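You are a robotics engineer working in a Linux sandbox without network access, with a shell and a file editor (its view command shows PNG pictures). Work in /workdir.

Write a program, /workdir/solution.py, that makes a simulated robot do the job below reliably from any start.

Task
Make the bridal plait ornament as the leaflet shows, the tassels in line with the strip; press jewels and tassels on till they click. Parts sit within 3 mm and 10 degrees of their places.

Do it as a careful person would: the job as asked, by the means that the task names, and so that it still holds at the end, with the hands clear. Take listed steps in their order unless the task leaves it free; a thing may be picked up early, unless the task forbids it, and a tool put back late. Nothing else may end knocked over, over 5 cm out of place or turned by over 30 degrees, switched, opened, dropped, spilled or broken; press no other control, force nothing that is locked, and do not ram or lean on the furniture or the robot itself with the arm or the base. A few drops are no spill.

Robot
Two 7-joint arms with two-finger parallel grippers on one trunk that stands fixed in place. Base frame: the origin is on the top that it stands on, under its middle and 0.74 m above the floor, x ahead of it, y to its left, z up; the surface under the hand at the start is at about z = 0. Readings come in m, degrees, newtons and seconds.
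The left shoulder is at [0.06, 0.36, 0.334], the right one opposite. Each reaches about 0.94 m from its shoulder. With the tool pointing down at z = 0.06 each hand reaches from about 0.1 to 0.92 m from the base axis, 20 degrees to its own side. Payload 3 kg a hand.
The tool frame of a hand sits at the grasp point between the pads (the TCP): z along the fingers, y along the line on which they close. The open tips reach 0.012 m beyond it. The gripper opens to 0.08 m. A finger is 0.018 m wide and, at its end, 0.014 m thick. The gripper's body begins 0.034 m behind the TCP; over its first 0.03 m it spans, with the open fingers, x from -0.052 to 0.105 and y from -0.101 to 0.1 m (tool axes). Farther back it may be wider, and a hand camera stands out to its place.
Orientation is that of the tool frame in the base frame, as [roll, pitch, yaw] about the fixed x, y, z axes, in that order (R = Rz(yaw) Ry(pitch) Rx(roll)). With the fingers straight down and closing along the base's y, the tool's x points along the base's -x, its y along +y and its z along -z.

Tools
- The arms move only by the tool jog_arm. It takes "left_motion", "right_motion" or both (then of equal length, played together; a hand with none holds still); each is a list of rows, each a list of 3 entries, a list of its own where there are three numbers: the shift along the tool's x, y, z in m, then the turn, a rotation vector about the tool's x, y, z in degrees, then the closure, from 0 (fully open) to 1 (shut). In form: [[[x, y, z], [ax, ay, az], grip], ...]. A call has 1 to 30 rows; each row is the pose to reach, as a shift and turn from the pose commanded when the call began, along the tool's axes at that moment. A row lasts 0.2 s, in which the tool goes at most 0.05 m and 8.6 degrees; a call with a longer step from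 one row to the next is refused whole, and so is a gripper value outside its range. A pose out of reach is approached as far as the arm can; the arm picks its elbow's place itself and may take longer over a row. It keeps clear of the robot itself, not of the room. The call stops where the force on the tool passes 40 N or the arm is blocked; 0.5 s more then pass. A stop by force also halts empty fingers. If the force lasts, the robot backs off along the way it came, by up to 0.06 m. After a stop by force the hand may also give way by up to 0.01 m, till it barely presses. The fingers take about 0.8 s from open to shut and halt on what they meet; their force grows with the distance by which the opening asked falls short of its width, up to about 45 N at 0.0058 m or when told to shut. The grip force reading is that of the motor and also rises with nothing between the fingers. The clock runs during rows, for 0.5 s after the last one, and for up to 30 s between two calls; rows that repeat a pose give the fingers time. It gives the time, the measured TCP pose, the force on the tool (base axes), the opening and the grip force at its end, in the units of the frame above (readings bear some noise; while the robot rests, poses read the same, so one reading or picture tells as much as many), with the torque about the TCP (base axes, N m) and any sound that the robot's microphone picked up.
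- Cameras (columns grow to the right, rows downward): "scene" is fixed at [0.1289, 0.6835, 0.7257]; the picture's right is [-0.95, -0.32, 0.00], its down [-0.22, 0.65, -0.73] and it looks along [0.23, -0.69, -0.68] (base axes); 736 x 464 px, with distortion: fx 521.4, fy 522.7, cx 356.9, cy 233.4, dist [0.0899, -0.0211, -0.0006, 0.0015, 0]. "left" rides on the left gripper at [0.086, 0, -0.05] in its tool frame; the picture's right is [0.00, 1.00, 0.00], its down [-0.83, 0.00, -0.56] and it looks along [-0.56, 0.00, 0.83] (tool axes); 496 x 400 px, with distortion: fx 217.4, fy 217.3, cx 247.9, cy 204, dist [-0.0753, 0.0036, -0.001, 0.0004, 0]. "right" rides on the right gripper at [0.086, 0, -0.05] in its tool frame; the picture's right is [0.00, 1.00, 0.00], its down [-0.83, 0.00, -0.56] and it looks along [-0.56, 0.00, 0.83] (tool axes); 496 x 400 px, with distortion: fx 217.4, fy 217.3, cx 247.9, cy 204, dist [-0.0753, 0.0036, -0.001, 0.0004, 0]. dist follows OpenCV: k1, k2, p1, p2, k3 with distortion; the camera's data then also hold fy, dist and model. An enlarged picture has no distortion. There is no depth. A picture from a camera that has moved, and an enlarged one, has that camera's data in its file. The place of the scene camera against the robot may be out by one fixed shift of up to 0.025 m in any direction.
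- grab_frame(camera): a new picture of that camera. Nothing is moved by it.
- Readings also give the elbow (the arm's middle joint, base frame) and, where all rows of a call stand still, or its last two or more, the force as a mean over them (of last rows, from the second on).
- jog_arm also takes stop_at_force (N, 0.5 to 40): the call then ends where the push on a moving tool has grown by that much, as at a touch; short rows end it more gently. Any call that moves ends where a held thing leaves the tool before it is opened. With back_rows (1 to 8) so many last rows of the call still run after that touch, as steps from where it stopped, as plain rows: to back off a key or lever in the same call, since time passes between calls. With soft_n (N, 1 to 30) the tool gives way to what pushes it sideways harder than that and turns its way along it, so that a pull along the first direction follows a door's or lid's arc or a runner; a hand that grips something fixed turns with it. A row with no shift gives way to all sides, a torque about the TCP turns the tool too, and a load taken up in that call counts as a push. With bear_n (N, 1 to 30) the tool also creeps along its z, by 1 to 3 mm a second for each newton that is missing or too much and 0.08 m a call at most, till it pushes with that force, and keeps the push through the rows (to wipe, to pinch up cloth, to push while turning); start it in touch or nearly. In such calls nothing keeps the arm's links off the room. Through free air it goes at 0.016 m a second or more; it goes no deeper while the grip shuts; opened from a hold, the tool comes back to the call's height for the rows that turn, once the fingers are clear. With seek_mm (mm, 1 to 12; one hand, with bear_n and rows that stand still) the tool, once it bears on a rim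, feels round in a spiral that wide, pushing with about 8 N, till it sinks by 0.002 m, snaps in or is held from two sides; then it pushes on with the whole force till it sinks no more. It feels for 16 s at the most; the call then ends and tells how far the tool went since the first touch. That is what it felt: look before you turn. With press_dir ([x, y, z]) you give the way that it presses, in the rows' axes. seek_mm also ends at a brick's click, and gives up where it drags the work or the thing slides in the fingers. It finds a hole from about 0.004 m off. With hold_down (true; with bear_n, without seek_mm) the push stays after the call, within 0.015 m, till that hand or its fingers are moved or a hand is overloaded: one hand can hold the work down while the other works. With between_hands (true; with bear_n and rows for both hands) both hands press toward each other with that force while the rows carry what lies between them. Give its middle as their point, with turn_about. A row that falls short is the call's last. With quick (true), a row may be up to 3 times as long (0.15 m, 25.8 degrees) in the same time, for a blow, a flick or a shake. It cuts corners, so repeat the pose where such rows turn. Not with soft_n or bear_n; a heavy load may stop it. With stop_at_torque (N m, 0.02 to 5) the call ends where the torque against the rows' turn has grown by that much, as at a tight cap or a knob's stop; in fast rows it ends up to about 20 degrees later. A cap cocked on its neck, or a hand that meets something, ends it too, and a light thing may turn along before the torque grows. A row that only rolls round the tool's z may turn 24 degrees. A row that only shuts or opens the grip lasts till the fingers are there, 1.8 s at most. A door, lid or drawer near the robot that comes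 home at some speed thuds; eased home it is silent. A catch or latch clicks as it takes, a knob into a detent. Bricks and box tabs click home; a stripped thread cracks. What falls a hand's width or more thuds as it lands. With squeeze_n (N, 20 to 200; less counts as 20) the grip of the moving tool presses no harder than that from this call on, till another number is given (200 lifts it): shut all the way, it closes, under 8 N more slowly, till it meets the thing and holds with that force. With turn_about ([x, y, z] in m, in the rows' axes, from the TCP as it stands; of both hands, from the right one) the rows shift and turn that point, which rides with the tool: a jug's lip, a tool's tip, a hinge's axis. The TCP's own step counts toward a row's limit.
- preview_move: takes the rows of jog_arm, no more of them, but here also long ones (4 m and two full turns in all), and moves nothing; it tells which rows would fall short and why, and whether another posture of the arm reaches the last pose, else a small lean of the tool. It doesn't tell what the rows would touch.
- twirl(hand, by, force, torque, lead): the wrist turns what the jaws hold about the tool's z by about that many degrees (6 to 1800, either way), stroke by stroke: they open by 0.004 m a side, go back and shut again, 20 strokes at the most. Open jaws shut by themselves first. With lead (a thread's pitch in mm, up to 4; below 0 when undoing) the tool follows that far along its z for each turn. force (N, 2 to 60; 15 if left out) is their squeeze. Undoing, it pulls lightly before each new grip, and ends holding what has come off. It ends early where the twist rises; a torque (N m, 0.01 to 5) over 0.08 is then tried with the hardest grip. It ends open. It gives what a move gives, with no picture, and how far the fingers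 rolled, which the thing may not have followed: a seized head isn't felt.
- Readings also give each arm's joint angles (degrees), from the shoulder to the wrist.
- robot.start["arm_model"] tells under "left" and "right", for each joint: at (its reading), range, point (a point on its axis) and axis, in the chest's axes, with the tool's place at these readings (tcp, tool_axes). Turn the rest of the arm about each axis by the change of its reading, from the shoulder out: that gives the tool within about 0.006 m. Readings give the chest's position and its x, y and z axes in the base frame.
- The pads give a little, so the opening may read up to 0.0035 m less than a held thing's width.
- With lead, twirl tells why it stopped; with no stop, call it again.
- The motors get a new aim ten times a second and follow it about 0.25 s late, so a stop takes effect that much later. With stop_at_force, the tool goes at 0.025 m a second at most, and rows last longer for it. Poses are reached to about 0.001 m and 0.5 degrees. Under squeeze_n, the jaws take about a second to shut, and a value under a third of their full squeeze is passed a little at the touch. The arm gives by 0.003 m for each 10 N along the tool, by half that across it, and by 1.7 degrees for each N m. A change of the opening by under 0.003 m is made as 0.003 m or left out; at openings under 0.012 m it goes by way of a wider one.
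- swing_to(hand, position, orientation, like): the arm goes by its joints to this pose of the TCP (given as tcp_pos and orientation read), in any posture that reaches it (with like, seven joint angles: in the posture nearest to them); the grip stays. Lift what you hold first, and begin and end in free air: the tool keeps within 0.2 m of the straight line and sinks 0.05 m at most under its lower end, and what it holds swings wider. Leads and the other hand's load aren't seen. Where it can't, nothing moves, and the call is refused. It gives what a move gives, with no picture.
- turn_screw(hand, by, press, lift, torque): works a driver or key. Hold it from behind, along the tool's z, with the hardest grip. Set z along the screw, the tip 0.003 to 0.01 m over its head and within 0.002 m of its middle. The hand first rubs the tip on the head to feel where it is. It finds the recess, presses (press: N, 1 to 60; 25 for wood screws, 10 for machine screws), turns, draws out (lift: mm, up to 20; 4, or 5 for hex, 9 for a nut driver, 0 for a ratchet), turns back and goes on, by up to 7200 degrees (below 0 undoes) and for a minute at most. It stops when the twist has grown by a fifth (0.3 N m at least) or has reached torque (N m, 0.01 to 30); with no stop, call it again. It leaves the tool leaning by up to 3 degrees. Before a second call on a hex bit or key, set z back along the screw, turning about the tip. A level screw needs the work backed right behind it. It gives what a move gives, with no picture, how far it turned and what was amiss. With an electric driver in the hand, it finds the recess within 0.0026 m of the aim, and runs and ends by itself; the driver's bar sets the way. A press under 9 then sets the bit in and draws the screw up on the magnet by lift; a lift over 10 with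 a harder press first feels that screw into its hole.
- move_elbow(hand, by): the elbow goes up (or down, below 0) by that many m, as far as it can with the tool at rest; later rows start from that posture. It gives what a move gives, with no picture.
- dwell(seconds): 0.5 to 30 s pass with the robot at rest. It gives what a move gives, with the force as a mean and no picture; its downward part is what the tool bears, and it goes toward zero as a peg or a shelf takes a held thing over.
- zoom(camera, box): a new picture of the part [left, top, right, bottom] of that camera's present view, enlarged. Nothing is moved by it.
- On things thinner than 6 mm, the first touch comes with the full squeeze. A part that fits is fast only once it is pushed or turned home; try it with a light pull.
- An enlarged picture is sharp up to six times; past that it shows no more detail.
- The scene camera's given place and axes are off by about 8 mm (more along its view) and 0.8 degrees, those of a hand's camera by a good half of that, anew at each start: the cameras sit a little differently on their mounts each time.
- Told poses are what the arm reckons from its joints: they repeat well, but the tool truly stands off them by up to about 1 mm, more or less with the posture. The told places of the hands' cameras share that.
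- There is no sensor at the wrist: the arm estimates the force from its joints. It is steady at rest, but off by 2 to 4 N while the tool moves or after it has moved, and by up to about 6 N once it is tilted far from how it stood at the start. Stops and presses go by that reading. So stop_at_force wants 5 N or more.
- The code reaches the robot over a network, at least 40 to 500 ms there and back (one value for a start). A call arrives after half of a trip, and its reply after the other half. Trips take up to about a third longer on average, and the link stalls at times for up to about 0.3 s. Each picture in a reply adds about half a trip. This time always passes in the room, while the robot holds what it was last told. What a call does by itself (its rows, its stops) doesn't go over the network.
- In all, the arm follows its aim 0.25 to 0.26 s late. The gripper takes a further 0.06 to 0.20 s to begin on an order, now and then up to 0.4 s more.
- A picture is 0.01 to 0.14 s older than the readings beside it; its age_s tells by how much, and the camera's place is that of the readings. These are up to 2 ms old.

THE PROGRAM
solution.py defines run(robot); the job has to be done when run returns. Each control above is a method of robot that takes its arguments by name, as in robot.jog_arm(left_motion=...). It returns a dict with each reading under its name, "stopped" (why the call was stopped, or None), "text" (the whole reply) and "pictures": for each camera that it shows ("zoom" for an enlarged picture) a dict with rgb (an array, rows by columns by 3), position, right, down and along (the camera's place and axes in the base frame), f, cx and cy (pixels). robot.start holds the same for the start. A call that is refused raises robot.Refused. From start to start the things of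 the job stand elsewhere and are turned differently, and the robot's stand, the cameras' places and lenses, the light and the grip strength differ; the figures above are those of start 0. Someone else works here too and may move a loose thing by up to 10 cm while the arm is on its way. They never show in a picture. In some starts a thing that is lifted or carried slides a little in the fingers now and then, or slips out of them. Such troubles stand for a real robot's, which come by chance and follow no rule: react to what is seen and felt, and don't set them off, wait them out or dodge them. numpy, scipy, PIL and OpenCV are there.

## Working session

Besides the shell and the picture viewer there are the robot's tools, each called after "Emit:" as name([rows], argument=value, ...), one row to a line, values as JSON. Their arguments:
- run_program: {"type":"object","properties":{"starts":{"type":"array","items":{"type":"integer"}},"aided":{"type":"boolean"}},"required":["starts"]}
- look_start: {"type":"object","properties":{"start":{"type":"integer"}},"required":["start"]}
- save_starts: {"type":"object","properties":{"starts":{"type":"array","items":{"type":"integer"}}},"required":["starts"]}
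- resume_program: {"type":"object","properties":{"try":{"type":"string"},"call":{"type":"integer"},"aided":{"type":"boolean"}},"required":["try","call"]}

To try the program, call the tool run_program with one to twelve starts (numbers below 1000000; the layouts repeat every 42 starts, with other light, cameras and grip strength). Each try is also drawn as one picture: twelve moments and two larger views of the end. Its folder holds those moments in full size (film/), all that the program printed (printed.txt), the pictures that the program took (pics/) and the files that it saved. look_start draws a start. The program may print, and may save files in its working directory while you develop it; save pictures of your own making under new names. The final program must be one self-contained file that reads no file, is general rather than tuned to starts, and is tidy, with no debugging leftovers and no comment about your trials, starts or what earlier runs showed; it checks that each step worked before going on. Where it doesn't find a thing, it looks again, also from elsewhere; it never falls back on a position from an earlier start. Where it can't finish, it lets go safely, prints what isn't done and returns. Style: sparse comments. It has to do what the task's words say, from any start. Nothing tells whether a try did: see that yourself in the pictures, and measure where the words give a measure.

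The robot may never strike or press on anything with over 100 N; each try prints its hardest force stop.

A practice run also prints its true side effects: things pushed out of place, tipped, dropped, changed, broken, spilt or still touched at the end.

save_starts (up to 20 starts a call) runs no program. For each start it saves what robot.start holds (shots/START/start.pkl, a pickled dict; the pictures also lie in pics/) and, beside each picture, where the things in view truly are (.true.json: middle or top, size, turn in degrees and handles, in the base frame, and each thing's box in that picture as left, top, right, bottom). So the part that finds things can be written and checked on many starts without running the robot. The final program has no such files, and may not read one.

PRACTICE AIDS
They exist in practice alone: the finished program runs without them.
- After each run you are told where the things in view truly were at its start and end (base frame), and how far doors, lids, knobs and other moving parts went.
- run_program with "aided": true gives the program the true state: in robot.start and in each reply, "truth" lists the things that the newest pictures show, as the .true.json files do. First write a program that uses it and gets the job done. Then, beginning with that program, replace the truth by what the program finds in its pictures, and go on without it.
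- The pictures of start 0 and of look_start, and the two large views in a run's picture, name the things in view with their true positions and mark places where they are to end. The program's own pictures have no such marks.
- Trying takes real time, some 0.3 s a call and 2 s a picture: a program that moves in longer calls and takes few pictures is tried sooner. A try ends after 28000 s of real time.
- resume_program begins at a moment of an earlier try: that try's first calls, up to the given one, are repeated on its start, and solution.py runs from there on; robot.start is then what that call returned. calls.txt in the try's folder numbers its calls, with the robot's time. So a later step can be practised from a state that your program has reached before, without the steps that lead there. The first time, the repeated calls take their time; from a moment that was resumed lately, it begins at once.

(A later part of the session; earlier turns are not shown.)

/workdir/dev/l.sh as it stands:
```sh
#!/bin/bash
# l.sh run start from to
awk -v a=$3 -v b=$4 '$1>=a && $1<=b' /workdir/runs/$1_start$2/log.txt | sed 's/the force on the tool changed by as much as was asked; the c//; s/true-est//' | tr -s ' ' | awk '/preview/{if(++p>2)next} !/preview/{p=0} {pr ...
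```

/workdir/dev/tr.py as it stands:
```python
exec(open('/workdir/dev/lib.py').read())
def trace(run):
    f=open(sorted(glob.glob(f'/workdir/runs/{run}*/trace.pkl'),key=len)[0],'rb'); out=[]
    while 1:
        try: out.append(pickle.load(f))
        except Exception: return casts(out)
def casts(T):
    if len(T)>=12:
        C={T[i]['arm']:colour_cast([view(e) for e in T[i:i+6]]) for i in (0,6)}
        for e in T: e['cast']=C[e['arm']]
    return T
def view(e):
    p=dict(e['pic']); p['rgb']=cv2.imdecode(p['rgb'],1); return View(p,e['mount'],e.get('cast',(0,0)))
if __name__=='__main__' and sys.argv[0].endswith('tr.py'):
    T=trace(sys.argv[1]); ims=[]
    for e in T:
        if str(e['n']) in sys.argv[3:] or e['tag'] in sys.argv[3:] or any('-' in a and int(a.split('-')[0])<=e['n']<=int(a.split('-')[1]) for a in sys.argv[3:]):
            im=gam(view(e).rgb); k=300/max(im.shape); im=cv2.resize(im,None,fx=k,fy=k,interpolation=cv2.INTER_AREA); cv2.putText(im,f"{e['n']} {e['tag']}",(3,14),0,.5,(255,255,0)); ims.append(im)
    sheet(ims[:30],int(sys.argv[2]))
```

```bash
cd /workdir && cat src/d_room.py
```

```text
# ---------------------------------------------------------------- what the hand must keep clear of

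def lattice(x, y, z, step):
    sides = [np.linspace(a, b, int(np.ceil(abs(b - a) / step)) + 1) for a, b in (x, y, z)]
    return np.array(list(itertools.product(*sides))) * MM


HAND_BODY = np.vstack([
    *[lattice((x, x), (-102, 102), (-34, -34), 6) for x in (-20, 0, 20)],
    lattice((-24, 24), (-102, 102), (-100, -55), 24), lattice((-52, -28), (-25, 25), (-44.5, -44.5), 7),
    lattice((-52, -52), (-25, 25), (-90, -52), 8), lattice((74, 98), (-22, 22), (-52, -52), 12),
    lattice((74, 106), (-22, 22), (-80, -62), 22), lattice((-65, 30), (-65, 65), (-140, -110), 35),
    lathe([(z, 48) for z in (-150, -200, -250, -290)], 12)])
FINGER = np.vstack([lattice((-9, 9), (0, thick), (z, z), 4.6)
                    for z, thick in ((12.4, 14), (8, 15), (3, 15), (-5, 16), (-15, 22), (-25, 27))])


def fingers(opening):
    return [(FINGER + [0, opening / 2, 0]) * [1, side, 1] for side in (1, -1)]


def hand_points(opening):
    return np.vstack([HAND_BODY, *fingers(opening)])


OPEN_HAND = hand_points(FULL_OPENING)
# The points of the hand that the robot keeps away from an arm's base.
GUARDED = np.flatnonzero([abs(x) < 0.026 or abs(y) < 0.015 or z < -0.1 for x, y, z in OPEN_HAND])


def overlap(point, place, axes):
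    """How far (mm) the pads reach down past the point, or within 2 mm of it."""
    (x, _, z), (down_x, _, down_z) = (point - place) @ axes / MM, -axes[2]
    to_tip, to_edge, slope = 12.4 - z, 9 - np.sign(down_x) * x, abs(down_x) + 1e-6
    return min((to_tip + 2 * slope) / down_z, (to_edge + 2 * down_z) / slope, to_tip * down_z + to_edge * slope)


class Seat:
    """A place on the strip, and the part that has been fitted there."""

    def __init__(self, kind, colour, stud, z, pin_z, name, below=None):
        self.kind, self.colour, self.stud, self.z, self.pin_z = kind, colour, stud, z, pin_z
        self.name, self.below, self.part = name, below, None

    def takes(self, part):
        return part.kind is self.kind and part.colour == self.colour


class Room:
    """Heights over the table's grid, from the overviews, the strip's pose and the parts."""

    def __init__(self, arms):
        self.arms, self.bases = arms, np.array([arm.shoulder for arm in arms])
        wreaths = [Seat(kind, colour, (along, 0), STRIP_Z, SHOULDER_Z, f"{colour} wreath on stud {i}")
                   for i, (along, kind, colour, _) in enumerate(PATTERN, 1)]
        jewels = [Seat(JEWEL, colour, (along, 0), 0.0308, SHOULDER_Z, f"{colour} jewel on stud {i}", wreaths[i - 1])
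                  for i, (along, _, _, colour) in enumerate(PATTERN, 1)]
        tassels = [Seat(TASSEL, None, stud, 0.0205, COLLAR_Z, f"tassel {i}") for i, stud in enumerate(TASSEL_STUDS, 1)]
        self.seats, self.loose, self.phantoms = wreaths + jewels + tassels, [], []
        self.origin = self.heading = None

    @property
    def fitted(self):
        return [seat.part for seat in self.seats if seat.part]

    def credible(self, part):
        disproved = any(other.kind is part.kind and apart(other.middle, part.middle) < 0.015 for other in self.phantoms)
        cell = cells(part.middle)
        return not self.tall[cell] and not self.cloth[cell] and (part.score > 0.8 or not disproved)

    def admits(self, shape, place, axes):
        """Whether a loose part can have this pose: not sunk into the table, nor where a fitted part is."""
        points, middle = shape.points @ axes.T + place, place + axes @ shape.middle
        return (points[:, 2].min() > self.ground[cells(points)].min() - 6 * MM
                and all(np.linalg.norm(middle - part.middle) > 9 * MM for part in self.fitted))

    def base(self, point):
        return self.bases[int(point[1] < 0)]

    def berth(self, point):
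        """The nearest place where the hand can turn freely beside an arm's base."""
        base = self.base(point)
        return point + max(0.215 - apart(point, base), 0) * level(bearing(point - base))

    def on_strip(self, along, across, z=0.0):
        return self.origin + (along * level(self.heading) + across * level(self.heading + 90)) * MM + z * UP

    def outline(self, *profile):
        return np.array([self.on_strip(along, side * half) for along, half in profile for side in (1, -1)])

    def in_the_way(self, seat):
        """The loose parts that lie where the seat's part is to go."""
        wanted = seat.kind.shape.points @ turn(self.heading * UP).T + self.on_strip(*seat.stud)
        return [part for part in self.loose if cdist(np.vstack(part.pieces)[:, :2], wanted[:, :2]).min() < 3 * MM]

    def map_surroundings(self, overviews):
        """What lies far from the board is out of bounds, as are the leaflet, the cloth and the robot's own feet."""
        self.tall = fill(np.ones(GRID, np.float32), self.outline((-525, 370), (640, 370)), 0)
        table = fill(1 - self.tall, self.outline((-275, 135), (400, 135)), 0)
        left = np.arange(GRID[1]) > cells(np.mean([overview.eye for overview in overviews], 0))[1]
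        pale, red, green = (np.where(left, *[getattr(overview.seen, name) for overview in overviews]) * table
                            for name in ("pale", "red", "green"))
        pale[:cells(self.origin)[0] + 125] = 0
        for leaflet in blobs(morph(morph(pale, cv2.MORPH_CLOSE, 9), cv2.MORPH_OPEN, 25) > 0.6, 6000):
            behind = np.cumsum(np.maximum.accumulate(leaflet), 0)
            self.tall = np.maximum(self.tall, np.float32(np.minimum(behind * MM / 0.36, 0.27)))
        self.tall, self.cloth = morph(self.tall, cv2.MORPH_DILATE, 9), np.zeros(GRID, np.float32)
        for cloth in blobs(morph(np.maximum(red, green), cv2.MORPH_CLOSE, 7) > 0.5, 3000):
            inside = cv2.distanceTransform(np.uint8(cloth), cv2.DIST_L2, 3)
            self.cloth += cloth * np.minimum(0.038 + 0.6 * MM * inside, 0.068)
        for centre, radius in [(base, 80) for base in self.bases] + [(np.array([-0.03, 0, 0]), 92)]:
            fill(self.tall, centre + lathe([(0, radius)], 32), 0.45)

    def brush_cloth(self, point):
        """Let the fingers come a little closer to the cloth's soft edge near the point."""
        near = fill(np.zeros(GRID, np.float32), point + lathe([(0, 110)]), 1) > 0
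        self.cloth[near] = 0.8 * morph(self.cloth, cv2.MORPH_ERODE, 7)[near]

    def refresh(self, without=None):
        self.ground = fill(np.zeros(GRID, np.float32), self.outline((-268, 130), (392, 130)), BOARD_Z)
        for profile in ([(-195, 9), (-180, 27), (-156, 33), (142, 19)], [(142, 19), (149, 36), (164, 36), (197, 8)],
                        [(-210, 15), (-195, 15)], [(-135, 44), (-123, 44)], [(88, 33), (100, 33)]):
            fill(self.ground, self.outline(*profile), STRIP_Z)
        pegs = [self.on_strip(along, -95) for along in range(-93, 333, 85)]
        for peg in pegs:
            fill(self.ground, peg + lathe([(0, 8)]), PEG_Z)
        pieces = [peg + lathe([(27, 3)]) for peg in pegs]
        pieces += [self.on_strip(*seat.stud, seat.pin_z) + PIN.points for seat in self.seats]
        pieces += [piece for part in self.loose + self.fitted if part is not without for piece in part.pieces]
        relief = self.ground.copy()
        for piece in sorted(pieces, key=lambda piece: piece[:, 2].max()):
            fill(relief, piece, piece[:, 2].max())
        self.relief = np.maximum.reduce([morph(relief, cv2.MORPH_DILATE, 3), self.tall, self.cloth])

    def rise(self, points, place, axes):
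        """How far the hand, given as its points, has to go up from this pose to clear everything."""
        points = points @ axes.T + place
        x, y, z = (points[GUARDED] - at_height(self.base(place), 0)).T
        if np.any((np.hypot(x, y) < 0.105) & (z > 0.033)):
            return np.inf
        return (self.relief[cells(points)] - points[:, 2]).max() + 1.3 * MM

    def free_spots(self, radius):
        """Level places on the board or the table with nothing within the radius."""
        size = 2 * radius / MM
        high, low = morph(self.relief, cv2.MORPH_DILATE, size), morph(self.relief, cv2.MORPH_ERODE, size)
        return [spot(cell, low[cell]) for cell in itertools.product(range(250, 560, 10), range(400, 1200, 25))
                if high[cell] == low[cell] < STRIP_Z - MM]


# ---------------------------------------------------------------- choosing grasps

TILTS = (0, 15, -15, 30, -25, -33, 42, 52, 58)
RELAY_COST = 5


class Plan(NamedTuple):
    """Go in from `entry` and take a part at `pick`; at `drop`, fit it or set it down to take it anew."""
    cost: float
    arm: Arm
    handle: Handle
    pick: tuple
    entry: tuple
    drop: tuple = None
    fits: bool = False


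def handle_headings(part, handle, step):
    """Headings of the tool at which the jaws close on the handle, each with how askew they would be."""
    across = part.axes[:, list(handle.across)]
    closing = np.linalg.svd(across[:2].T)[2][-1]
    for heading in bearing(closing) + 90 + np.arange(0, 360, step):
        skew = np.abs(level(heading - 90) @ across).max()
        if skew < (0.25 if part.kind.snaps else 0.45):
            yield heading, skew


def beside(point, axes):
    """The pose from which the hand camera looks steeply down on the point, past what the hand holds."""
    return at_height(point - (0.068 + 0.1 * max(axes[2, 0], 0)) * level(heading_of(axes)), TRAVEL_Z), axes


class Planner:
    """Finds ways to bring a part to its seat, or to a place and posture from which that is easier."""

    def __init__(self, room, part, seat):
        self.room, self.part, self.seat = room, part, seat
        self.stud = room.on_strip(*seat.stud, seat.z)
        room.refresh(without=part)

    def plans(self):
        """All plans, the cheapest first."""
        queue, order, relays = [], itertools.count(), 0
        for plan in itertools.chain(*map(self.picks, self.room.arms)):
            if self.seat.takes(self.part) and plan.handle.fits:
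                queue.append((plan.cost, next(order), plan._replace(fits=True)))
            queue.append((plan.cost + RELAY_COST + self.righting(plan)[0][0], next(order), plan))
        heapq.heapify(queue)
        while queue:
            plan = heapq.heappop(queue)[2]
            if plan.drop:
                yield plan
                continue
            relays += not plan.fits
            if plan := self.fitting(plan) if plan.fits else self.setting_down(plan):
                heapq.heappush(queue, (plan.cost - 0.1 * relays * (not plan.fits), next(order), plan))

    def picks(self, arm):
        """The grasps that the arm can make without touching anything else."""
        room, part = self.room, self.part
        handles, step, tilts = part.kind.handles, 15, TILTS
        if apart(part.middle, room.base(part.middle)) < 0.145:
            handles = handles + [rake for handle in handles for rake in handle.rakes()]
            step, tilts = 5, (*TILTS, -29.5, 46)
        for handle in handles:
            shifts = (0, 3, -3, 6, -6, 8, -8, 10, -10) if handle.aside else (0, 3, -3)
            centre = part.place + part.axes @ handle.centre * MM
            top = centre + abs(part.axes[2] @ handle.ridge) * MM * UP
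            hand = hand_points(handle.opening)
            for (heading, skew), tilt in itertools.product(handle_headings(part, handle, step), tilts):
                axes = tool_axes(heading, tilt)
                cost = arm.strain(centre, axes) + abs(tilt) / 25 + 8 * skew + part.trouble[arm.name]
                cost += abs(handle.aside) / 7 + (1.5 if arm.parked else arm.twist((centre, axes), arm.aim))
                cost += 3 * sum(np.abs(axes - balk).max() < 0.35 for balk in part.balks)
                for shift in shifts if cost < np.inf else ():
                    place = centre - axes @ [shift, handle.aside, handle.depth] * MM
                    place[2] += np.clip(room.rise(hand, place, axes), 0, 1)
                    bite = overlap(top, place, axes)
                    if bite > 2 and (entry := self.entry(hand, place, axes)):
                        snug = max(room.rise(hand, place + 3 * MM * level(a), axes) for a in range(45, 360, 90)) > MM
                        yield Plan(cost + abs(shift) / 3 + max(5 - bite, 0) + snug, arm, handle, (place, axes), entry)
                        if not snug:
                            break

    def entry(self, hand, place, axes):
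        """Where the way in to a grasp begins: above it or, close to an arm's base, back along the fingers."""
        entry = place + 0.026 * UP
        for back in range(6, 60, 6):
            if entry[2] > place[2] + 0.017 and self.room.rise(OPEN_HAND, at_height(entry, TRAVEL_Z), axes) < np.inf:
                return entry, axes
            entry = place - back * MM * axes[:, 2]
            if self.room.rise(hand, entry, axes) > 0:
                break
        return None

    def fitting(self, plan):
        """The plan completed by the tool's pose on the seat, if the part can be fitted from this grasp."""
        room, part, arm = self.room, self.part, plan.arm
        offset, held = relative(part.pose, plan.pick)
        tilt = np.degrees(np.arctan2(held[0, 2], -held[2, 2]))
        if abs(tilt) > 31 or part.kind.snaps and (abs(tilt) > 16 or lean(part.axes) > 4):
            return None
        options, hand = [], hand_points(plan.handle.opening)
        for heading in [180 * (held[0, 0] < 0)] if part.kind is TASSEL else range(0, 360, 15):
            axes = tool_axes(room.heading + heading, tilt)
            place = self.stud - axes @ offset
            fall = 0 if part.kind.snaps else max(room.rise(hand, place, axes), 0)
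            cost = max(arm.strain(place, axes), arm.strain(*beside(place, axes))) + arm.twist((place, axes), plan.pick)
            cost += abs(tilt) / 15 + 2 * abs(level(heading)[1]) ** 3
            if fall < 7 * MM and cost < np.inf and room.rise(hand, *beside(place, axes)) < 0:
                options.append(plan._replace(cost=plan.cost + cost, drop=(place + fall * UP, axes)))
        return min(options, key=lambda option: option.cost, default=None)

    def righting(self, plan):
        """The tool's tilts for setting the part down, each with the cost of the regrasps left, the best first."""
        kind, held, options = self.part.kind, plan.pick[1].T @ self.part.axes, []
        for tilt in TILTS:
            axes = tool_axes(0, tilt) @ held
            regrasps = np.interp(lean(axes), [0, kind.settles, kind.settles + 8, 100, 125, 180], [0, 3, 12, 15, 28, 32])
            topple = max(np.ptp(kind.shape.points @ axes[2]) / MM - 28, 0) / 2
            options.append((regrasps + topple + abs(tilt) / 40, tilt))
        return sorted(options)

    def spots(self):
        """Free places, each with the cost of going by way of it."""
        def reach(arm, point):
            return min(arm.strain(point, tool_axes(bearing(arm.shoulder - point))), 6)

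        spots, kept = [], []
        for margin, cost in ((0.03, RELAY_COST), (0.012, RELAY_COST + 1.5)):
            for place in self.room.free_spots(self.part.kind.shape.radius + margin):
                onward = min(reach(arm, place) + reach(arm, self.stud) for arm in self.room.arms)
                repeats = sum(apart(place, visit) < 0.04 for visit in self.part.visits)
                spots.append((cost + onward + repeats + 3 * apart(place, self.part.middle), place))
        for cost, place in sorted(spots, key=first):
            if all(apart(place, other) > 0.045 for _, other in kept):
                kept.append((cost, place))
        return kept

    def regrasping(self, plan, drop, pose):
        """How awkward it will be to take the part again, once it has this pose."""
        if lean(pose[1]) > 45:
            tilted = [(drop[0], tool_axes(heading_of(drop[1]), tilt)) for tilt in (52, -33)]
            blocked = sum(self.room.rise(hand_points(plan.handle.opening), *grasp) > 4 * MM for grasp in tilted)
            return 4 * blocked + sum(min(plan.arm.strain(*grasp), 4) for grasp in tilted)
        if self.part.kind is not TASSEL:
            return 0
        return min(8, *(arm.strain(pose[0], tool_axes(bearing(pose[1][:, 0]) + flip)) + 1.5 * (arm is not plan.arm)
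                        + arm.strain(self.stud, tool_axes(self.room.heading + flip))
                        + arm.strain(*beside(self.stud, tool_axes(self.room.heading + flip)))
                        for arm in self.room.arms for flip in (0, 180)))

    def setting_down(self, plan):
        """The plan completed by a free place where the part ends as near to upright as this grasp allows."""
        shape, (offset, held) = self.part.kind.shape, relative(self.part.pose, plan.pick)
        hand, load = hand_points(plan.handle.opening), shape.points @ held.T + offset
        options, best = [], plan._replace(cost=np.inf)
        for (cost, tilt), (detour, place), heading in itertools.product(self.righting(plan)[:2], self.spots,
                                                                        range(0, 360, 30)):
            axes = tool_axes(heading, tilt)
            place = at_height(place - axes @ (offset + held @ shape.middle), place[2] - (load @ axes[2]).min() + MM / 2)
            options.append((plan.cost + cost + detour + plan.arm.strain(place, axes), (place, axes)))
        for cost, drop in sorted(options, key=first):
            if cost >= best.cost:
                break
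            fall = max(self.room.rise(hand, *drop), 0)
            cost += fall / (3 * MM) + plan.arm.twist(drop, plan.pick)
            cost += self.regrasping(plan, drop, carried((offset, held), drop))
            if fall < 10 * MM and cost < best.cost:
                best = plan._replace(cost=cost, drop=(drop[0] + fall * UP, drop[1]))
        return best if best.cost < np.inf else None
```

```bash
cd /workdir && cat src/e_job.py
```

```text
# ---------------------------------------------------------------- the job

TILES = [(u, v, u + 156, v + 140) for u in (40, 170, 300) for v in (0, 138)]
VIEWPOINTS = [(0.38, 0.2), (0.46, 0.16), (0.36, 0.12), (0.44, 0.27)]
CALIBRATION_POSES = [(60, 0, 0.03, 0.09), (0, 25, 0.06, 0.1), (-30, 0, 0, 0.06), (-100, 0, 0.06, 0.07),
                     (-170, 0, 0.02, 0.09), (-170, 20, 0.03, 0.06)]
FIRM_SQUEEZE, GENTLE_SQUEEZE = 7, 3.6
ATTEMPTS, MISHAPS = 20, 4


def varied(options, pose_of):
    """The options, less those whose tool axes are much like those of an earlier one."""
    earlier = []
    for option in options:
        if all(np.abs(pose_of(option)[1] - axes).max() > min(0.04 * len(earlier), 0.3) for axes in earlier):
            earlier.append(pose_of(option)[1])
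            yield option


class Job:
    def __init__(self, robot):
        self.arms = [Arm(robot, "left"), Arm(robot, "right")]
        self.room = Room(self.arms)
        self.arm = self.part = self.plan = self.held = self.obstacle = self.doubt = None
        self.viewpoints, self.mishaps = itertools.cycle(VIEWPOINTS), 0

    # -- moving

    def way(self, pose, *then):
        """Way points to the pose that keep clear of the room and that the arm can follow, or None."""
        arm, room = self.arm, self.room
        points = hand_points(max(arm.opening, arm.width))
        if self.held:
            points = np.vstack([points, self.part.kind.shape.points @ self.held[1].T + self.held[0]])
        for z in (TRAVEL_Z, 0.13):
            start, end = [(at_height(place, max(place[2], z)), axes) for place, axes in (arm.aim, pose)]
            out, back = [(room.berth(place), axes) for place, axes in (start, end)]
            upright = [(arm.home(z)[0], tool_axes(heading_of(axes))) for _, axes in (start, end)]
            for way in ([start, end], [start, out, back, end], [start, out, *upright, back, end]):
                crossing = arm.route(way, 0.02)[len(arm.route([start], 0.02)):]
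                if all(room.rise(points, *p) < 0 for p in crossing) and arm.reaches([*way, pose, *then]):
                    return [*way, pose]
        return None

    def follow(self, way):
        if not way:
            raise Setback("no free way")
        self.arm.move(*way, step=0.025 if self.held else 0.04)
        self.arm.raise_elbow()

    def go(self, pose):
        self.follow(self.way(pose))

    def withdraw(self, z=TRAVEL_Z):
        """Lift the hand. Close to an arm's base it has to back out along the fingers first."""
        arm, (place, axes) = self.arm, self.arm.aim
        while place[2] < z and self.room.rise(OPEN_HAND, at_height(place, z), axes) == np.inf:
            place = place - 6 * MM * axes[:, 2]
        if apart(place, arm.aim[0]) > MM:
            arm.move((place, axes), step=0.005)
        arm.lift(z)

    def use(self, arm):
        """Bring this arm out and the other one out of the way."""
        if self.arm is arm:
            return
        if self.arm:
            self.go(self.arm.home(0.2))
            self.arm.park()
        self.arm = arm
        if arm:
            arm.swing(*arm.home(0.34))
            arm.move(arm.home(0.14))

    # -- looking

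    def overlook(self):
        self.use(None)
        (x, y), views = next(self.viewpoints), []
        for arm in self.arms:
            arm.park()
        for arm in self.arms:
            arm.swing(np.array([x, y * arm.side, 0.34]), tool_axes(180, 20))
            views.append([arm.zoom(box) for box in TILES])
            arm.cast = colour_cast(views[-1])
            for view in views[-1]:
                view.cast = arm.cast
            arm.park()
        return views

    def take_stock(self, views):
        room, overviews = self.room, [Overview(tiles) for tiles in views]
        room.map_surroundings(overviews)
        parts = [part for arm, overview in zip(self.arms, overviews) for part in overview.parts(room.fitted)
                 if part.middle[1] * arm.side > -0.04 and room.credible(part)]
        room.loose = distinct(parts)
        room.refresh()

    def prepare(self):
        """Find the strip, calibrate both hand cameras on its studs and list the parts."""
        room, views = self.room, self.overlook()
        overviews = [Overview(tiles) for tiles in views]
        strips = [strip for overview in overviews for strip in overview.strips()]
        if not strips:
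            raise Setback("the strip is not in sight")
        room.origin, room.heading = strips[-1]
        room.map_surroundings(overviews)
        room.refresh()
        for arm, tiles in zip(self.arms, views):
            self.use(arm)
            self.calibrate()
            for view in tiles:
                view.remount(arm.mount)
        self.take_stock(views)

    def calibrate(self):
        arm, room, sights = self.arm, self.room, []
        studs = [entry[0] for entry in PATTERN]
        mid = min(range(1, 5), key=lambda i: abs(apart(room.on_strip(studs[i], 0), arm.shoulder) - 0.52))
        for roll, tilt, ahead, below in CALIBRATION_POSES:
            target = room.on_strip(studs[mid], 0, SHOULDER_Z)
            outward = bearing(target - arm.shoulder)
            axes = tool_axes(180 + outward + arm.side * roll, tilt)
            ways = (self.way((target - axes @ [ahead, 0, below] + extra * level(outward), axes))
                    for extra in (0, 0.04, 0.08))
            if way := next(filter(None, ways), None):
                self.follow(way)
                nearest = sorted(studs, key=lambda along: apart(room.on_strip(along, 0), arm.camera().hit(
                    arm.camera().centre, SHOULDER_Z)))
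                sights += [(along, *sight) for along in nearest[:3] for sight in self.sight_stud(along)]
        if len(sights) < 8:
            raise Setback("too few studs in sight")

        def errors(x):
            out = [x[:3] / 25, x[3:6] / 2.5]
            for along, view, pixel in sights:
                view.remount(np.append(x[:3] * MM, x[3:6]))
                stud = at_height(room.origin[:2] + x[6:8] * MM, SHOULDER_Z) + along * MM * level(room.heading + x[8])
                out.append((view.project(stud) - pixel) / (view.scale(stud) * MM))
            return np.concatenate(out)

        result = least_squares(errors, np.zeros(9), loss="soft_l1", f_scale=0.3)
        if np.percentile(np.abs(result.fun[6:]), 75) > 0.6:
            raise Setback("the studs do not match")
        arm.mount = np.append(result.x[:3] * MM, result.x[3:6])
        room.origin, room.heading = room.origin + at_height(result.x[6:8], 0) * MM, room.heading + result.x[8]

    def sight_stud(self, along):
        stud = self.room.on_strip(along, 0, SHOULDER_Z)
        view = self.arm.look(stud, 0.032)
        coarse, fine = appraise(view, stud_evidence, stud, 2, 8)
        score, place, _ = STUD.fit([fine], *STUD.find(coarse, stud, np.eye(3), 0.02)[1:], ANY[:2])
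        pixel = view.project(place)
        if score > 20 and min(*pixel, *(view.rgb.shape[1::-1] - pixel)) > 50:
            yield view, pixel

    def vantage(self, part, wish):
        """Go to where the part can be seen from two sides, near the tool axes wished for; give the second pose."""
        arm, options = self.arm, []
        for heading, tilt in itertools.product(heading_of(wish[1]) + np.arange(0, 360, 15), (0, 15, -15, 30, 42, 52, 58)):
            axes = tool_axes(heading, tilt)
            other = np.abs(axes - wish[1]).max()
            for back, stride in itertools.product((0, 0.03, 0.06), (0.06, 0.045, -0.06)):
                near = at_height(wish[0] - back * level(heading), part.middle[2] + 0.062 + 0.6 * back)
                far = near + stride * (UP / 4 - level(heading))
                cost = max(arm.strain(near, axes), arm.strain(far, axes)) + other + (other > 0.01) + 60 * back
                options.append((cost - 10 * stride, (far, axes), (near, axes)))

        def fair(pose):
            return in_view(pose, np.vstack(part.pieces)) and self.room.rise(OPEN_HAND, *pose) < 0

        clear = (poses for cost, *poses in sorted(options, key=first) if cost < np.inf and all(map(fair, poses)))
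        for far, near in itertools.islice(varied(clear, first), 12):
            if way := self.way(far, near):
                self.follow(way)
                return near
        part.trouble[arm.name] += 4
        raise Setback("no view of the " + part.kind.name)

    def glance(self, part):
        radius = part.kind.shape.radius
        view = self.arm.look(part.middle, radius + 0.016)
        return (view, *appraise(view, part.kind.evidence, part.middle, 0.25 / radius ** 0.5, 0.7 / radius ** 0.5))

    def inspect(self, part, wish):
        self.arm.opening = FULL_OPENING
        near = self.vantage(part, wish)
        glances = [self.glance(part)]
        self.arm.move(near)
        glances.append(self.glance(part))
        self.locate(part, glances, part.kind.rests)
        return glances

    def locate(self, part, glances, rests=()):
        """Fit the part's pose to the pictures, trying the ways it may rest besides the one believed."""
        shape, (views, coarse, fine) = part.kind.shape, zip(*glances)
        guesses = [shape.find(coarse[0], part.middle - axes @ shape.middle, axes, 0.012)
                   for axes in (part.axes, *rests)]
        guesses = guesses[:2] + best_of(guesses[2:], 5)
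        guesses += best_of([shape.triangulate(coarse, *guess[1:], 0.02) for guess in guesses], 3)
        fits = best_of([shape.fit(coarse, *guess[1:], ANY, 1, 0.25) for guess in guesses], 2)
        _, place, axes = fits[0]
        for rolled in (axes @ turn([roll, 0, 0]) for roll in part.kind.lookalikes):
            fits.append((0, place + (axes - rolled) @ shape.middle, rolled))
        fits = [shape.fit(fine, *fit[1:]) for fit in fits]
        rivals = [fit for fit in fits if fit[0] > 0.85 * best_of(fits)[0][0]] or fits
        _, place, axes = max(rivals, key=lambda fit: sum(shape.support(view, *fit[1:]) for view in fine))
        level_lean, slack = (6, 5.5) if part.kind.snaps else (11, 3)
        if min(shape.likeness(view, place, axes) for view in fine) < 0.5 or not self.room.admits(shape, place, axes):
            raise Lost(f"the {part.kind.name} is not where it was")
        if lean(axes) < level_lean:
            ground = self.room.ground[cells(place + axes @ shape.middle + lathe([(0, 7)]))].max()
            place = at_height(place, ground) if abs(place[2] - ground) < slack * MM else place
            _, place, axes = shape.fit(fine, place, turn(bearing(axes[:, 0]) * UP), ANY[[0, 1, 5]])
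        part.place, part.axes, part.score = place, axes, 1.0
        if part.kind is JEWEL:
            gems = [(view.seen, shape.overlay(view, place, axes) == TINT) for view in views]
            red, green = (sum(getattr(seen, c)[gem].sum() for seen, gem in gems) for c in ("red", "green"))
            if lean(axes) < 50:
                part.colour = "red" if red > green else "green"

    def look_around(self, point):
        """List anew the loose parts near the point."""
        arm, room = self.arm, self.room
        arm.opening = FULL_OPENING
        home, axes = arm.home(0.2)
        ways = (self.way((at_height(point + share * (home - point), 0.2) - 0.04 * axes[:, 0], axes))
                for share in (0, 0.3, 0.6, 1))
        self.follow(next(filter(None, ways), None))
        overview = Overview([arm.zoom((u, v, u + 150, v + 125)) for u in (100, 246) for v in (0, 122)])
        seen = [part for part in overview.parts(room.fitted)
                if apart(part.middle, point) < 0.13 and room.credible(part)]
        room.loose += distinct(seen, room.loose)
        room.refresh()

    # -- taking and placing

    def decide(self, part, seat):
        """Look at the part closely and go over it; give a plan for the arm in use, or None if the part is seated."""
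        plan = next(Planner(self.room, part, seat).plans(), None)
        easiest = min(self.arms, key=lambda arm: abs(apart(part.middle, arm.shoulder) - 0.57) + part.trouble[arm.name])
        self.use(plan.arm if plan else easiest)
        glances = self.inspect(part, plan.entry if plan else (part.middle, self.arm.axes))
        for _ in range(4):
            if self.seated(part, seat):
                return None
            for plan in itertools.islice(varied(Planner(self.room, part, seat).plans(), lambda plan: plan.pick), 16):
                hover = at_height(plan.entry[0], part.middle[2] + 0.062), plan.entry[1]
                if plan.arm is not self.arm or (way := self.way(hover, plan.entry, plan.pick)):
                    break
            else:
                break
            if plan.arm is not self.arm:
                self.use(plan.arm)
                glances = self.inspect(part, plan.entry)
                continue
            if np.abs(self.arm.axes - hover[1]).max() < 0.2 and apart(self.arm.place, hover[0]) < 0.02:
                return plan
            self.follow(way)
            before = part.middle
            glances.append(self.glance(part))
            self.locate(part, glances)
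            if np.linalg.norm(part.middle - before) < 0.7 * MM:
                return plan
        part.trouble[self.arm.name] += 4
        raise Hemmed(f"no way to take the {part.kind.name}")

    def seated(self, part, seat):
        return (seat.takes(part) and not part.kind.snaps and lean(part.axes) < 6
                and np.linalg.norm(part.place - self.room.on_strip(*seat.stud, seat.z)) < 3 * MM)

    def take(self, part, plan):
        arm, handle, (place, axes) = self.arm, plan.handle, plan.pick
        part.balks.append(axes)
        arm.opening = handle.opening
        arm.move((at_height(plan.entry[0], arm.aim[0][2]), axes), plan.entry, step=0.008)
        arm.feel(place, step=0.005)
        if arm.place[2] > place[2] + 2.5 * MM:
            raise Obstructed("the fingers met something")
        arm.grip((handle.width - (FIRM_SQUEEZE if part.kind.snaps else GENTLE_SQUEEZE)) * MM)
        if part.kind is LARGE:
            arm.grip(arm.opening, 4)
            arm.grip(arm.opening, 4)
        offset, held = relative(part.pose, arm.pose)
        centre = offset + held @ handle.centre * MM
        closing = held[1].copy()
        closing[list(handle.across)] = 0
        held = Rotation.align_vectors([[0, 1, 0]], [held @ closing])[0].as_matrix() @ held
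        self.plan, self.held = plan, (centre * [1, 0, 1] - held @ handle.centre * MM, held)
        if not self.holding():
            self.release()
            raise Setback(f"the grip on the {part.kind.name} failed")
        self.withdraw()
        part.balks.clear()

    def holding(self):
        """Whether the part is between the fingers. The large wreath is too soft to be felt, so it is looked for."""
        arm, shape = self.arm, self.part.kind.shape
        if self.part.kind is not LARGE:
            return arm.opening + 1.8 * MM < arm.width < (self.plan.handle.width + 3) * MM
        place, axes = carried(self.held, arm.pose)
        view = arm.look(place + axes @ shape.middle, shape.radius)
        stems = colours(view, place).stem
        return stems[shape.overlay(view, place, axes) == TINT].mean() > 0.15

    def release(self):
        arm, opening = self.arm, self.plan.handle.opening
        attempt(arm.ease)
        self.part.place, self.part.axes = carried(self.held, arm.pose)
        self.held = None
        self.room.refresh()
        for rows in (1, 3, 6):
            if attempt(arm.grip, opening, rows) and arm.width > opening - 4 * MM:
                break
        self.withdraw(TRAVEL_Z + 0.01)

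    def set_down(self, seat):
        arm, part = self.arm, self.part
        part.place, part.axes = carried(self.held, arm.aim)
        planner, touched = Planner(self.room, part, seat), False
        while plan := planner.setting_down(self.plan._replace(pick=arm.aim)):
            place, axes = carried(self.held, plan.drop)
            part.visits.append(place + axes @ part.kind.shape.middle)
            if way := self.way((plan.drop[0] + 0.024 * UP, plan.drop[1]), plan.drop):
                self.follow(way)
                arm.lower(plan.drop[0][2])
                if touched or arm.place[2] < plan.drop[0][2] + 6 * MM:
                    return self.release()
                touched = True
                arm.lift()
            planner.spots = [entry for entry in planner.spots if apart(entry[1], part.visits[-1]) > 0.02 + 0.04 * touched]
        raise Setback("no free place")

    def find_pin(self, seat):
        pin = self.room.on_strip(*seat.stud, seat.pin_z)
        coarse, fine = appraise(self.arm.look(pin, 0.022), stud_evidence, pin, 3, 10)
        shape = PIN if seat.kind.snaps else STUD
        for reach in (0.004, 0.012):
            score, place, _ = shape.fit([fine], *shape.find(coarse, pin, np.eye(3), reach)[1:], ANY[:2])
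            if score > 12:
                self.room.origin = self.room.origin + place - pin
                return
        raise Mishap("the stud is not in sight")

    def fit_on(self, seat):
        arm, room, axes = self.arm, self.room, self.plan.drop[1]
        self.go(beside(room.on_strip(*seat.stud), axes))
        self.find_pin(seat)
        home = room.on_strip(*seat.stud, seat.z) - axes @ self.held[0]
        tip = home[2] + seat.pin_z + PIN_LENGTH - seat.z
        arm.move((at_height(home, TRAVEL_Z), axes), (at_height(home, tip + 5 * MM), axes), step=0.02)
        if seat.kind.snaps:
            self.press_home(home, tip)
            room.loose.remove(self.part)
            seat.part = self.part
        else:
            with contextlib.suppress(Slipped):
                arm.lower(max(self.plan.drop[0][2], home[2] + MM))
        self.release()

    def press_home(self, home, tip):
        """Press till it clicks. A part that has slid along the pads stops on the pin's tip and is tried to each side."""
        arm, axes = self.arm, self.arm.aim[1]
        arm.clicked = False
        for shift in (0, 2.5, -2.5, 5, -5):
            if shift:
                aside = home + shift * MM * level(heading_of(axes))
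                arm.move(*[(at_height(place, tip + 5 * MM), axes) for place in (arm.aim[0], aside)], step=0.005)
            for force in (12, 21, 27, 32, 32):
                if self.part.kind is TASSEL:
                    self.straighten()
                attempt(arm.lower, home[2] - 0.015, force, 0.018 / force)
                if arm.clicked:
                    return
                if arm.place[2] > tip - 1.5 * MM:
                    break
            else:
                break
        raise Obstructed("no click")

    def straighten(self):
        """Bring the held tassel in line with the strip. It can swivel between the pads, but not once it has clicked."""
        arm, socket = self.arm, carried(self.held, self.arm.pose)[0]
        view, = appraise(arm.look(arm.place, 0.03), trinket_evidence, socket, 4)
        for finger in fingers(arm.width):
            outline = cv2.convexHull(np.int32(view.project(finger @ arm.axes.T + arm.place)))
            view.evidence *= cv2.fillConvexPoly(np.ones(view.index.shape, np.uint8), outline, 0)[..., None]
        askew = max(range(-15, 16), key=lambda a: TASSEL.shape.score([view], socket, turn((self.room.heading + a) * UP)))
        if abs(askew) > 8:
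            raise Setback("the tassel has shifted in the fingers")
        if abs(askew) > 2:
            attempt(arm.move, carried((arm.aim[0] - socket, arm.aim[1]), (socket, turn(-askew * UP))))

    # -- the order of work

    def choose(self, seat):
        stud = self.room.on_strip(*seat.stud)
        parts = [part for part in self.room.loose if part.kind is seat.kind and part.colour in (seat.colour, None)]
        return min(parts, default=None, key=lambda part: apart(part.middle, stud) + (part.colour != seat.colour)
                   + 15 * max(0.75 - part.score, 0) + sum(part.trouble.values()) / 8 - (part is self.part))

    def advance(self, seat):
        """One step toward filling the seat: find its part, turn or move it, fit it or see that it is seated."""
        if not self.held:
            if self.doubt is not None:
                attempt(self.look_around, self.doubt)
            part = self.obstacle or next(iter(self.room.in_the_way(seat)), None) or self.choose(seat)
            self.part, self.obstacle, self.doubt = part, None, None
            if not part:
                return self.take_stock(self.overlook())
            plan = self.decide(part, seat)
            if not plan:
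                self.room.loose.remove(part)
                seat.part = part
                return
            self.take(part, plan)
        if not self.holding():
            raise Slipped(f"the {self.part.kind.name} is not in the hand")
        if self.plan.fits:
            self.fit_on(seat)
        else:
            self.set_down(seat)

    def recover(self, setback, seat):
        room, part = self.room, self.part
        if isinstance(setback, (Obstructed, Mishap)) and self.arm:
            self.doubt = self.arm.place
        if isinstance(setback, Mishap) and self.arm and part:
            part.trouble[self.arm.name] += 2
            part.balks.append(self.arm.axes)
        if self.held and self.holding():
            self.plan = self.plan._replace(fits=self.plan.fits and isinstance(setback, Slipped))
        elif self.held or isinstance(setback, Lost):
            self.doubt = self.arm.place if self.held else part.middle
            room.phantoms += [part] * (part.score < 0.8)
            room.loose.remove(part)
            self.held = None
        elif isinstance(setback, Hemmed) and self.choose(seat) is part:
            room.brush_cloth(part.middle)
            others = [other for other in room.loose if other is not part and apart(other.middle, part.middle) < 0.14]
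            self.obstacle = min(others, default=None, key=lambda other: apart(other.middle, part.middle)
                                + sum(other.trouble.values()) + len(other.visits))
        if self.arm:
            self.withdraw()

    def fill(self, seat):
        for _ in range(ATTEMPTS):
            try:
                self.advance(seat)
            except Setback as setback:
                self.mishaps += isinstance(setback, Mishap)
                if self.mishaps >= MISHAPS:
                    break
                attempt(self.recover, setback, seat)
            if seat.part:
                self.mishaps = 0
                break
        self.let_go()

    def let_go(self):
        """Lower what is still in the hand till it rests on something, and open."""
        if self.held:
            attempt(self.arm.lower, 0.0)
            attempt(self.release)

    def run(self):
        if any(attempt(self.prepare) for _ in VIEWPOINTS):
            for seat in self.room.seats:
                if self.mishaps < MISHAPS and (not seat.below or seat.below.part):
                    self.fill(seat)
        attempt(self.use, None)
        missing = [seat.name for seat in self.room.seats if not seat.part]
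        print("Not done: " + ", ".join(missing) if missing else "The ornament is complete.")


def attempt(step, *arguments):
    try:
        step(*arguments)
    except Setback:
        return False
    return True


def run(robot):
    Job(robot).run()
```

```bash
cd /workdir && ls runs/040_start33 && bash dev/l.sh 040 33 415 565 | grep -v "^[0-9]* *zoom" | head -120
```

```text
calls.txt
dump424.pkl
dump435.pkl
dump446.pkl
dump552.pkl
dump563.pkl
dump574.pkl
film
film.png
log.txt
pics
printed.txt
solution.py
trace.pkl
415 537 straight h270.2 | [-0.1 0.3 -0.2] tilt 1 yaw -90.0
416 543 heard snap
416 543 release [353.5 202.3 33.7] h270 t-0 j[ 75. 42. -12. 106. 15. 33. -38.]
419 547 == tassel 2 (real 944 cpu 47)
424 552 loc r None [208.4 254.7 0. ] lean 0 yaw -129 | [-1. -0.3 -0.6] tilt 1 yaw 51.0
424 552 SETBACK Hemmed no way to take the tassel | [-1. -0.3 -0.6] tilt 1 yaw 51.0
435 571 loc l None [208.1 254.3 0. ] lean 0 yaw -129 | [-0.7 -0. -0.6] tilt 1 yaw 51.0
435 571 SETBACK Hemmed no way to take the tassel | [-0.7 -0. -0.6] tilt 1 yaw 51.0
446 589 loc r None [208.1 254.4 0. ] lean 0 yaw -129 | [-0.7 -0.1 -0.6] tilt 1 yaw 51.0
446 589 SETBACK Hemmed no way to take the tassel | [-0.7 -0.1 -0.6] tilt 1 yaw 51.0
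451 596 loc r None [181.7 367.9 13.3] lean 111 yaw 61 | [-1.3 0.2 0.1] tilt 108 yaw -119.0
452 596 take 30.5 w68.5 [192.8 396.9 19.8] h151 t46 -> RELAY [266.8 57.5 33.8] h270 t58
457 610 width 67.9 held [ -6.8 -27.5 2.2] pitch 157.3 yaw 90 j[58. 60. 19. 74. 40. 50. 70.]
462 628 release [266.1 267.3 34.2] h60 t58 j[ 48. 45. 24. 111. -156. 36. -31.]
470 638 loc r None [244. 283.9 26.8] lean 118 yaw -29 | [-0.6 -0.5 0.1] tilt 108 yaw 150.0
471 638 take 22.8 w68.5 [273.7 280.7 28.5] h61 t-25 -> RELAY [153. 55.1 16.4] h240 t52
475 648 width 67.9 held [-10. -27.5 6.8] pitch 92.9 yaw 90 j[ 61. 60. 16. 63. -9. 84. -166.]
479 661 release [153.8 54.9 16.9] h240 t52 j[ 86. 43. -13. 109. 18. 82. -0.]
486 668 loc r None [171.8 30.5 14.8] lean 114 yaw 149 | [-0.2 0.7 -0.5] tilt 108 yaw -31.0
487 668 take 25.6 w68.5 [143.5 36.8 17.7] h239 t0 -> RELAY [266.9 244.8 28. ] h60 t52
491 681 width 67.9 held [ -9.1 -27.5 3. ] pitch 114.2 yaw 90 j[ 88. 11. -8. 154. 6. 15. 15.]
492 681 preview row 3, 4, 5 (row 3: the arm would meet the other arm; short by 0.003 m and 2.0 degrees; another posture of the arm reaches the last pose)
493 681 preview row 4, 5, 6 (row 4: the arm would meet the other arm; short by 0.003 m and 2.0 degrees; another posture of the arm reaches the last pose)
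498 696 release [266.9 245.4 28.6] h60 t52 j[ 49. 43. 21. 112. -154. 30. -32.]
506 706 loc r None [243.1 259.3 19.2] lean 71 yaw -30 | [-1. -0. -0.] tilt 72 yaw 150.0
507 706 take 10.6 w68.5 [272.6 255.1 28.6] h60 t-15 -> RELAY [152.8 104.8 16. ] h240 t52
511 714 width 68.3 held [ -8.9 -27.5 13. ] pitch 56.0 yaw 90 j[ 54. 47. 20. 88. -14. 62. -162.]
515 727 release [152.9 104.9 16.3] h240 t52 j[80. 49. -6. 97. 15. 87. 5.]
523 739 loc r None [174.9 86.1 0. ] lean 0 yaw 150 | [-0.9 0.2 -0.6] tilt 1 yaw -30.0
526 743 loc r None [174.6 86.3 0. ] lean 0 yaw 150 | [-0.7 0. -0.6] tilt 1 yaw -30.0
526 743 take 0.4 w13.5 [174.9 86.1 16. ] h330 t0 -> FIT [326.4 170.6 36.5] h270 t0
530 752 width 13.3 held [-0.3 0. 16.5] pitch -0.0 yaw 180 j[ 57. 17. 16. 144. -14. 20. -65.]
533 754 pin origin [352.7 11.7]
535 756 slide(tool) [-0.6 0.4 -0.2] tilt 0/0 yaw -90.0
536 756 straight h269.9 | [-0.4 0.6 0.3] tilt 0 yaw -90.0
537 760 stop [326.8 170. 37.7] [1.0, -1.2, -0.8]
538 760 straight h269.9 | [0.2 0.2 0.2] tilt 0 yaw -90.0
539 764 heard snap
539 764 stop [326.7 169.8 33.6] [-0.5, 0.6, -1.3]
539 764 release [326.7 169.8 33.6] h270 t-0 j[ 61. 36. 2. 116. -3. 28. -25.]
541 767 == tassel 3 (real 1285 cpu 77)
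552 781 loc l None [208.2 254.5 0. ] lean 0 yaw -129 | [-0.8 -0.2 -0.6] tilt 1 yaw 51.0
552 781 SETBACK Hemmed no way to take the tassel | [-0.8 -0.2 -0.6] tilt 1 yaw 51.0
563 798 loc r None [208.3 254.6 0. ] lean 0 yaw -129 | [-0.9 -0.2 -0.6] tilt 1 yaw 51.0
563 798 SETBACK Hemmed no way to take the tassel | [-0.9 -0.2 -0.6] tilt 1 yaw 51.0
```

```bash
cd /workdir && cat dev/pl.py && cat dev/map.py && python dev/map.py 040_start33 dump552; ls runs/040_start33/pics | awk -F_ '$1>=545 && $1<=553'; ls shots/33/pics
```

```text
exec(open('/workdir/dev/lib.py').read())
KINDS=(JEWEL,TASSEL,SMALL,MEDIUM,LARGE)
def mkpart(p):
    k=min((k for k in KINDS if k.name==p[0]),key=lambda k:abs(k.shape.radius-p[1])); return Part(k,p[2],p[3]+p[4]@k.shape.middle,p[4],p[5])
def ps(p): return f"{(p[0]*1000).round()} h{heading_of(p[1])%360:.0f} t{np.degrees(np.arctan2(p[1][2,0],-p[1][2,2])):.0f}"
def load(f):
    d=pickle.load(open(f,'rb')); J=Job(SimpleNamespace(start=pickle.load(open('/workdir/shots/0/start.pkl','rb')))); R=J.room
    R.tall=np.float32(d['tall']); R.cloth=np.float32(d.get('cloth',0*R.tall)); R.origin,R.heading=d['strip']; R.loose=[mkpart(p) for p in d['loose']]
    for s,p in zip(R.seats,d['seats']): s.part=p and mkpart(p)
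    J.part=next((q for q,p in zip(R.loose,d['loose']) if p[6]),None); J.held=d['held']
    for a in J.arms:
        a.parked=a.name!=d['arm']; a.reaches=lambda *a:True
        if not a.parked: a.aim=d['aim']; J.arm=a
    R.refresh(); return J,R.seats[d['seat']]
def show(J,part,seat,n=6):
    t0=time.time(); print(part.kind.name,part.middle*1000,f"lean {lean(part.axes):.0f} axis {bearing(part.axes[:,2]):.0f}")
    for p in itertools.islice(varied(Planner(J.room,part,seat).plans(),lambda p:p.pick),n):
        print(f"  {p.cost:.1f} {p.arm.name} w{p.handle.width} {((part.place+part.axes@p.handle.centre*MM-p.pick[0])@p.pick[1]*1000).round()} {ps(p.pick)} e{((p.entry[0]-p.pick[0])*1000).round()} -> {p.fits} {ps(p.drop)} {time.time()-t0:.1f}s")
if sys.argv[0].endswith('pl.py'):
    for r in sys.argv[1:]:
        J,seat=load(sorted(glob.glob(f'/workdir/runs/{r}*.pkl'))[0]); show(J,J.part,seat)
import sys; A=sys.argv[1:]; sys.argv=['x']
exec(open('/workdir/dev/pl.py').read()); exec(open('/workdir/dev/tr.py').read().split('\n',1)[1])
J,seat=load(f'/workdir/runs/{A[0]}/dump{A[1]}.pkl'); T=trace(A[0]); R=J.room
im=np.zeros(GRID+(3,),np.uint8); M={e['arm']:e['mount'] for e in T}
for e in (T[:6] if J.part.middle[1]>0 else T[6:12]):
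    v=view({**e,'mount':M[e['arm']]}); c=np.float32([[0,0],[1,0],[1,1],[0,1]])*np.float32(v.rgb.shape[1::-1]); g=np.array([v.hit(k,BOARD_Z) for k in c])
    cv2.warpPerspective(gam(v.rgb),cv2.getPerspectiveTransform(c,np.float32((g[:,:2]-GRID_CORNER)[:,::-1]/MM)),GRID[::-1],im,borderMode=cv2.BORDER_TRANSPARENT)
h=cv2.applyColorMap(np.uint8(np.clip(R.relief/.07,0,1)*255),cv2.COLORMAP_TURBO)[:,:,::-1]
r,c=cells(J.part.middle); s=np.s_[max(r-150,0):r+150,max(c-150,0):c+150]
ims=[np.ascontiguousarray(x[s][::-1,::-1]) for x in (im,h)]
for e in T:
    if str(e['n']) in A[2:]: i=gam(view(e).rgb); k=300/max(i.shape); ims.append(cv2.resize(i,None,fx=k,fy=k,interpolation=cv2.INTER_AREA))
sheet(ims,4)
553_zoom.json
553_zoom.png
000_left.json
000_left.png
000_left.true.json
000_right.json
000_right.png
000_right.true.json
000_scene.json
000_scene.png
000_scene.true.jsonTraceback (most recent call last):
  File "/workdir/dev/map.py", line 3, in <module>
    J,seat=load(f'/workdir/runs/{A[0]}/dump{A[1]}.pkl'); T=trace(A[0]); R=J.room
           ~~~~^^^^^^^^^^^^^^^^^^^^^^^^^^^^^^^^^^^^^^^^
  File "<string>", line 7, in load
FileNotFoundError: [Errno 2] No such file or directory: '/workdir/runs/040_start33/dumpdump552.pkl'
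```

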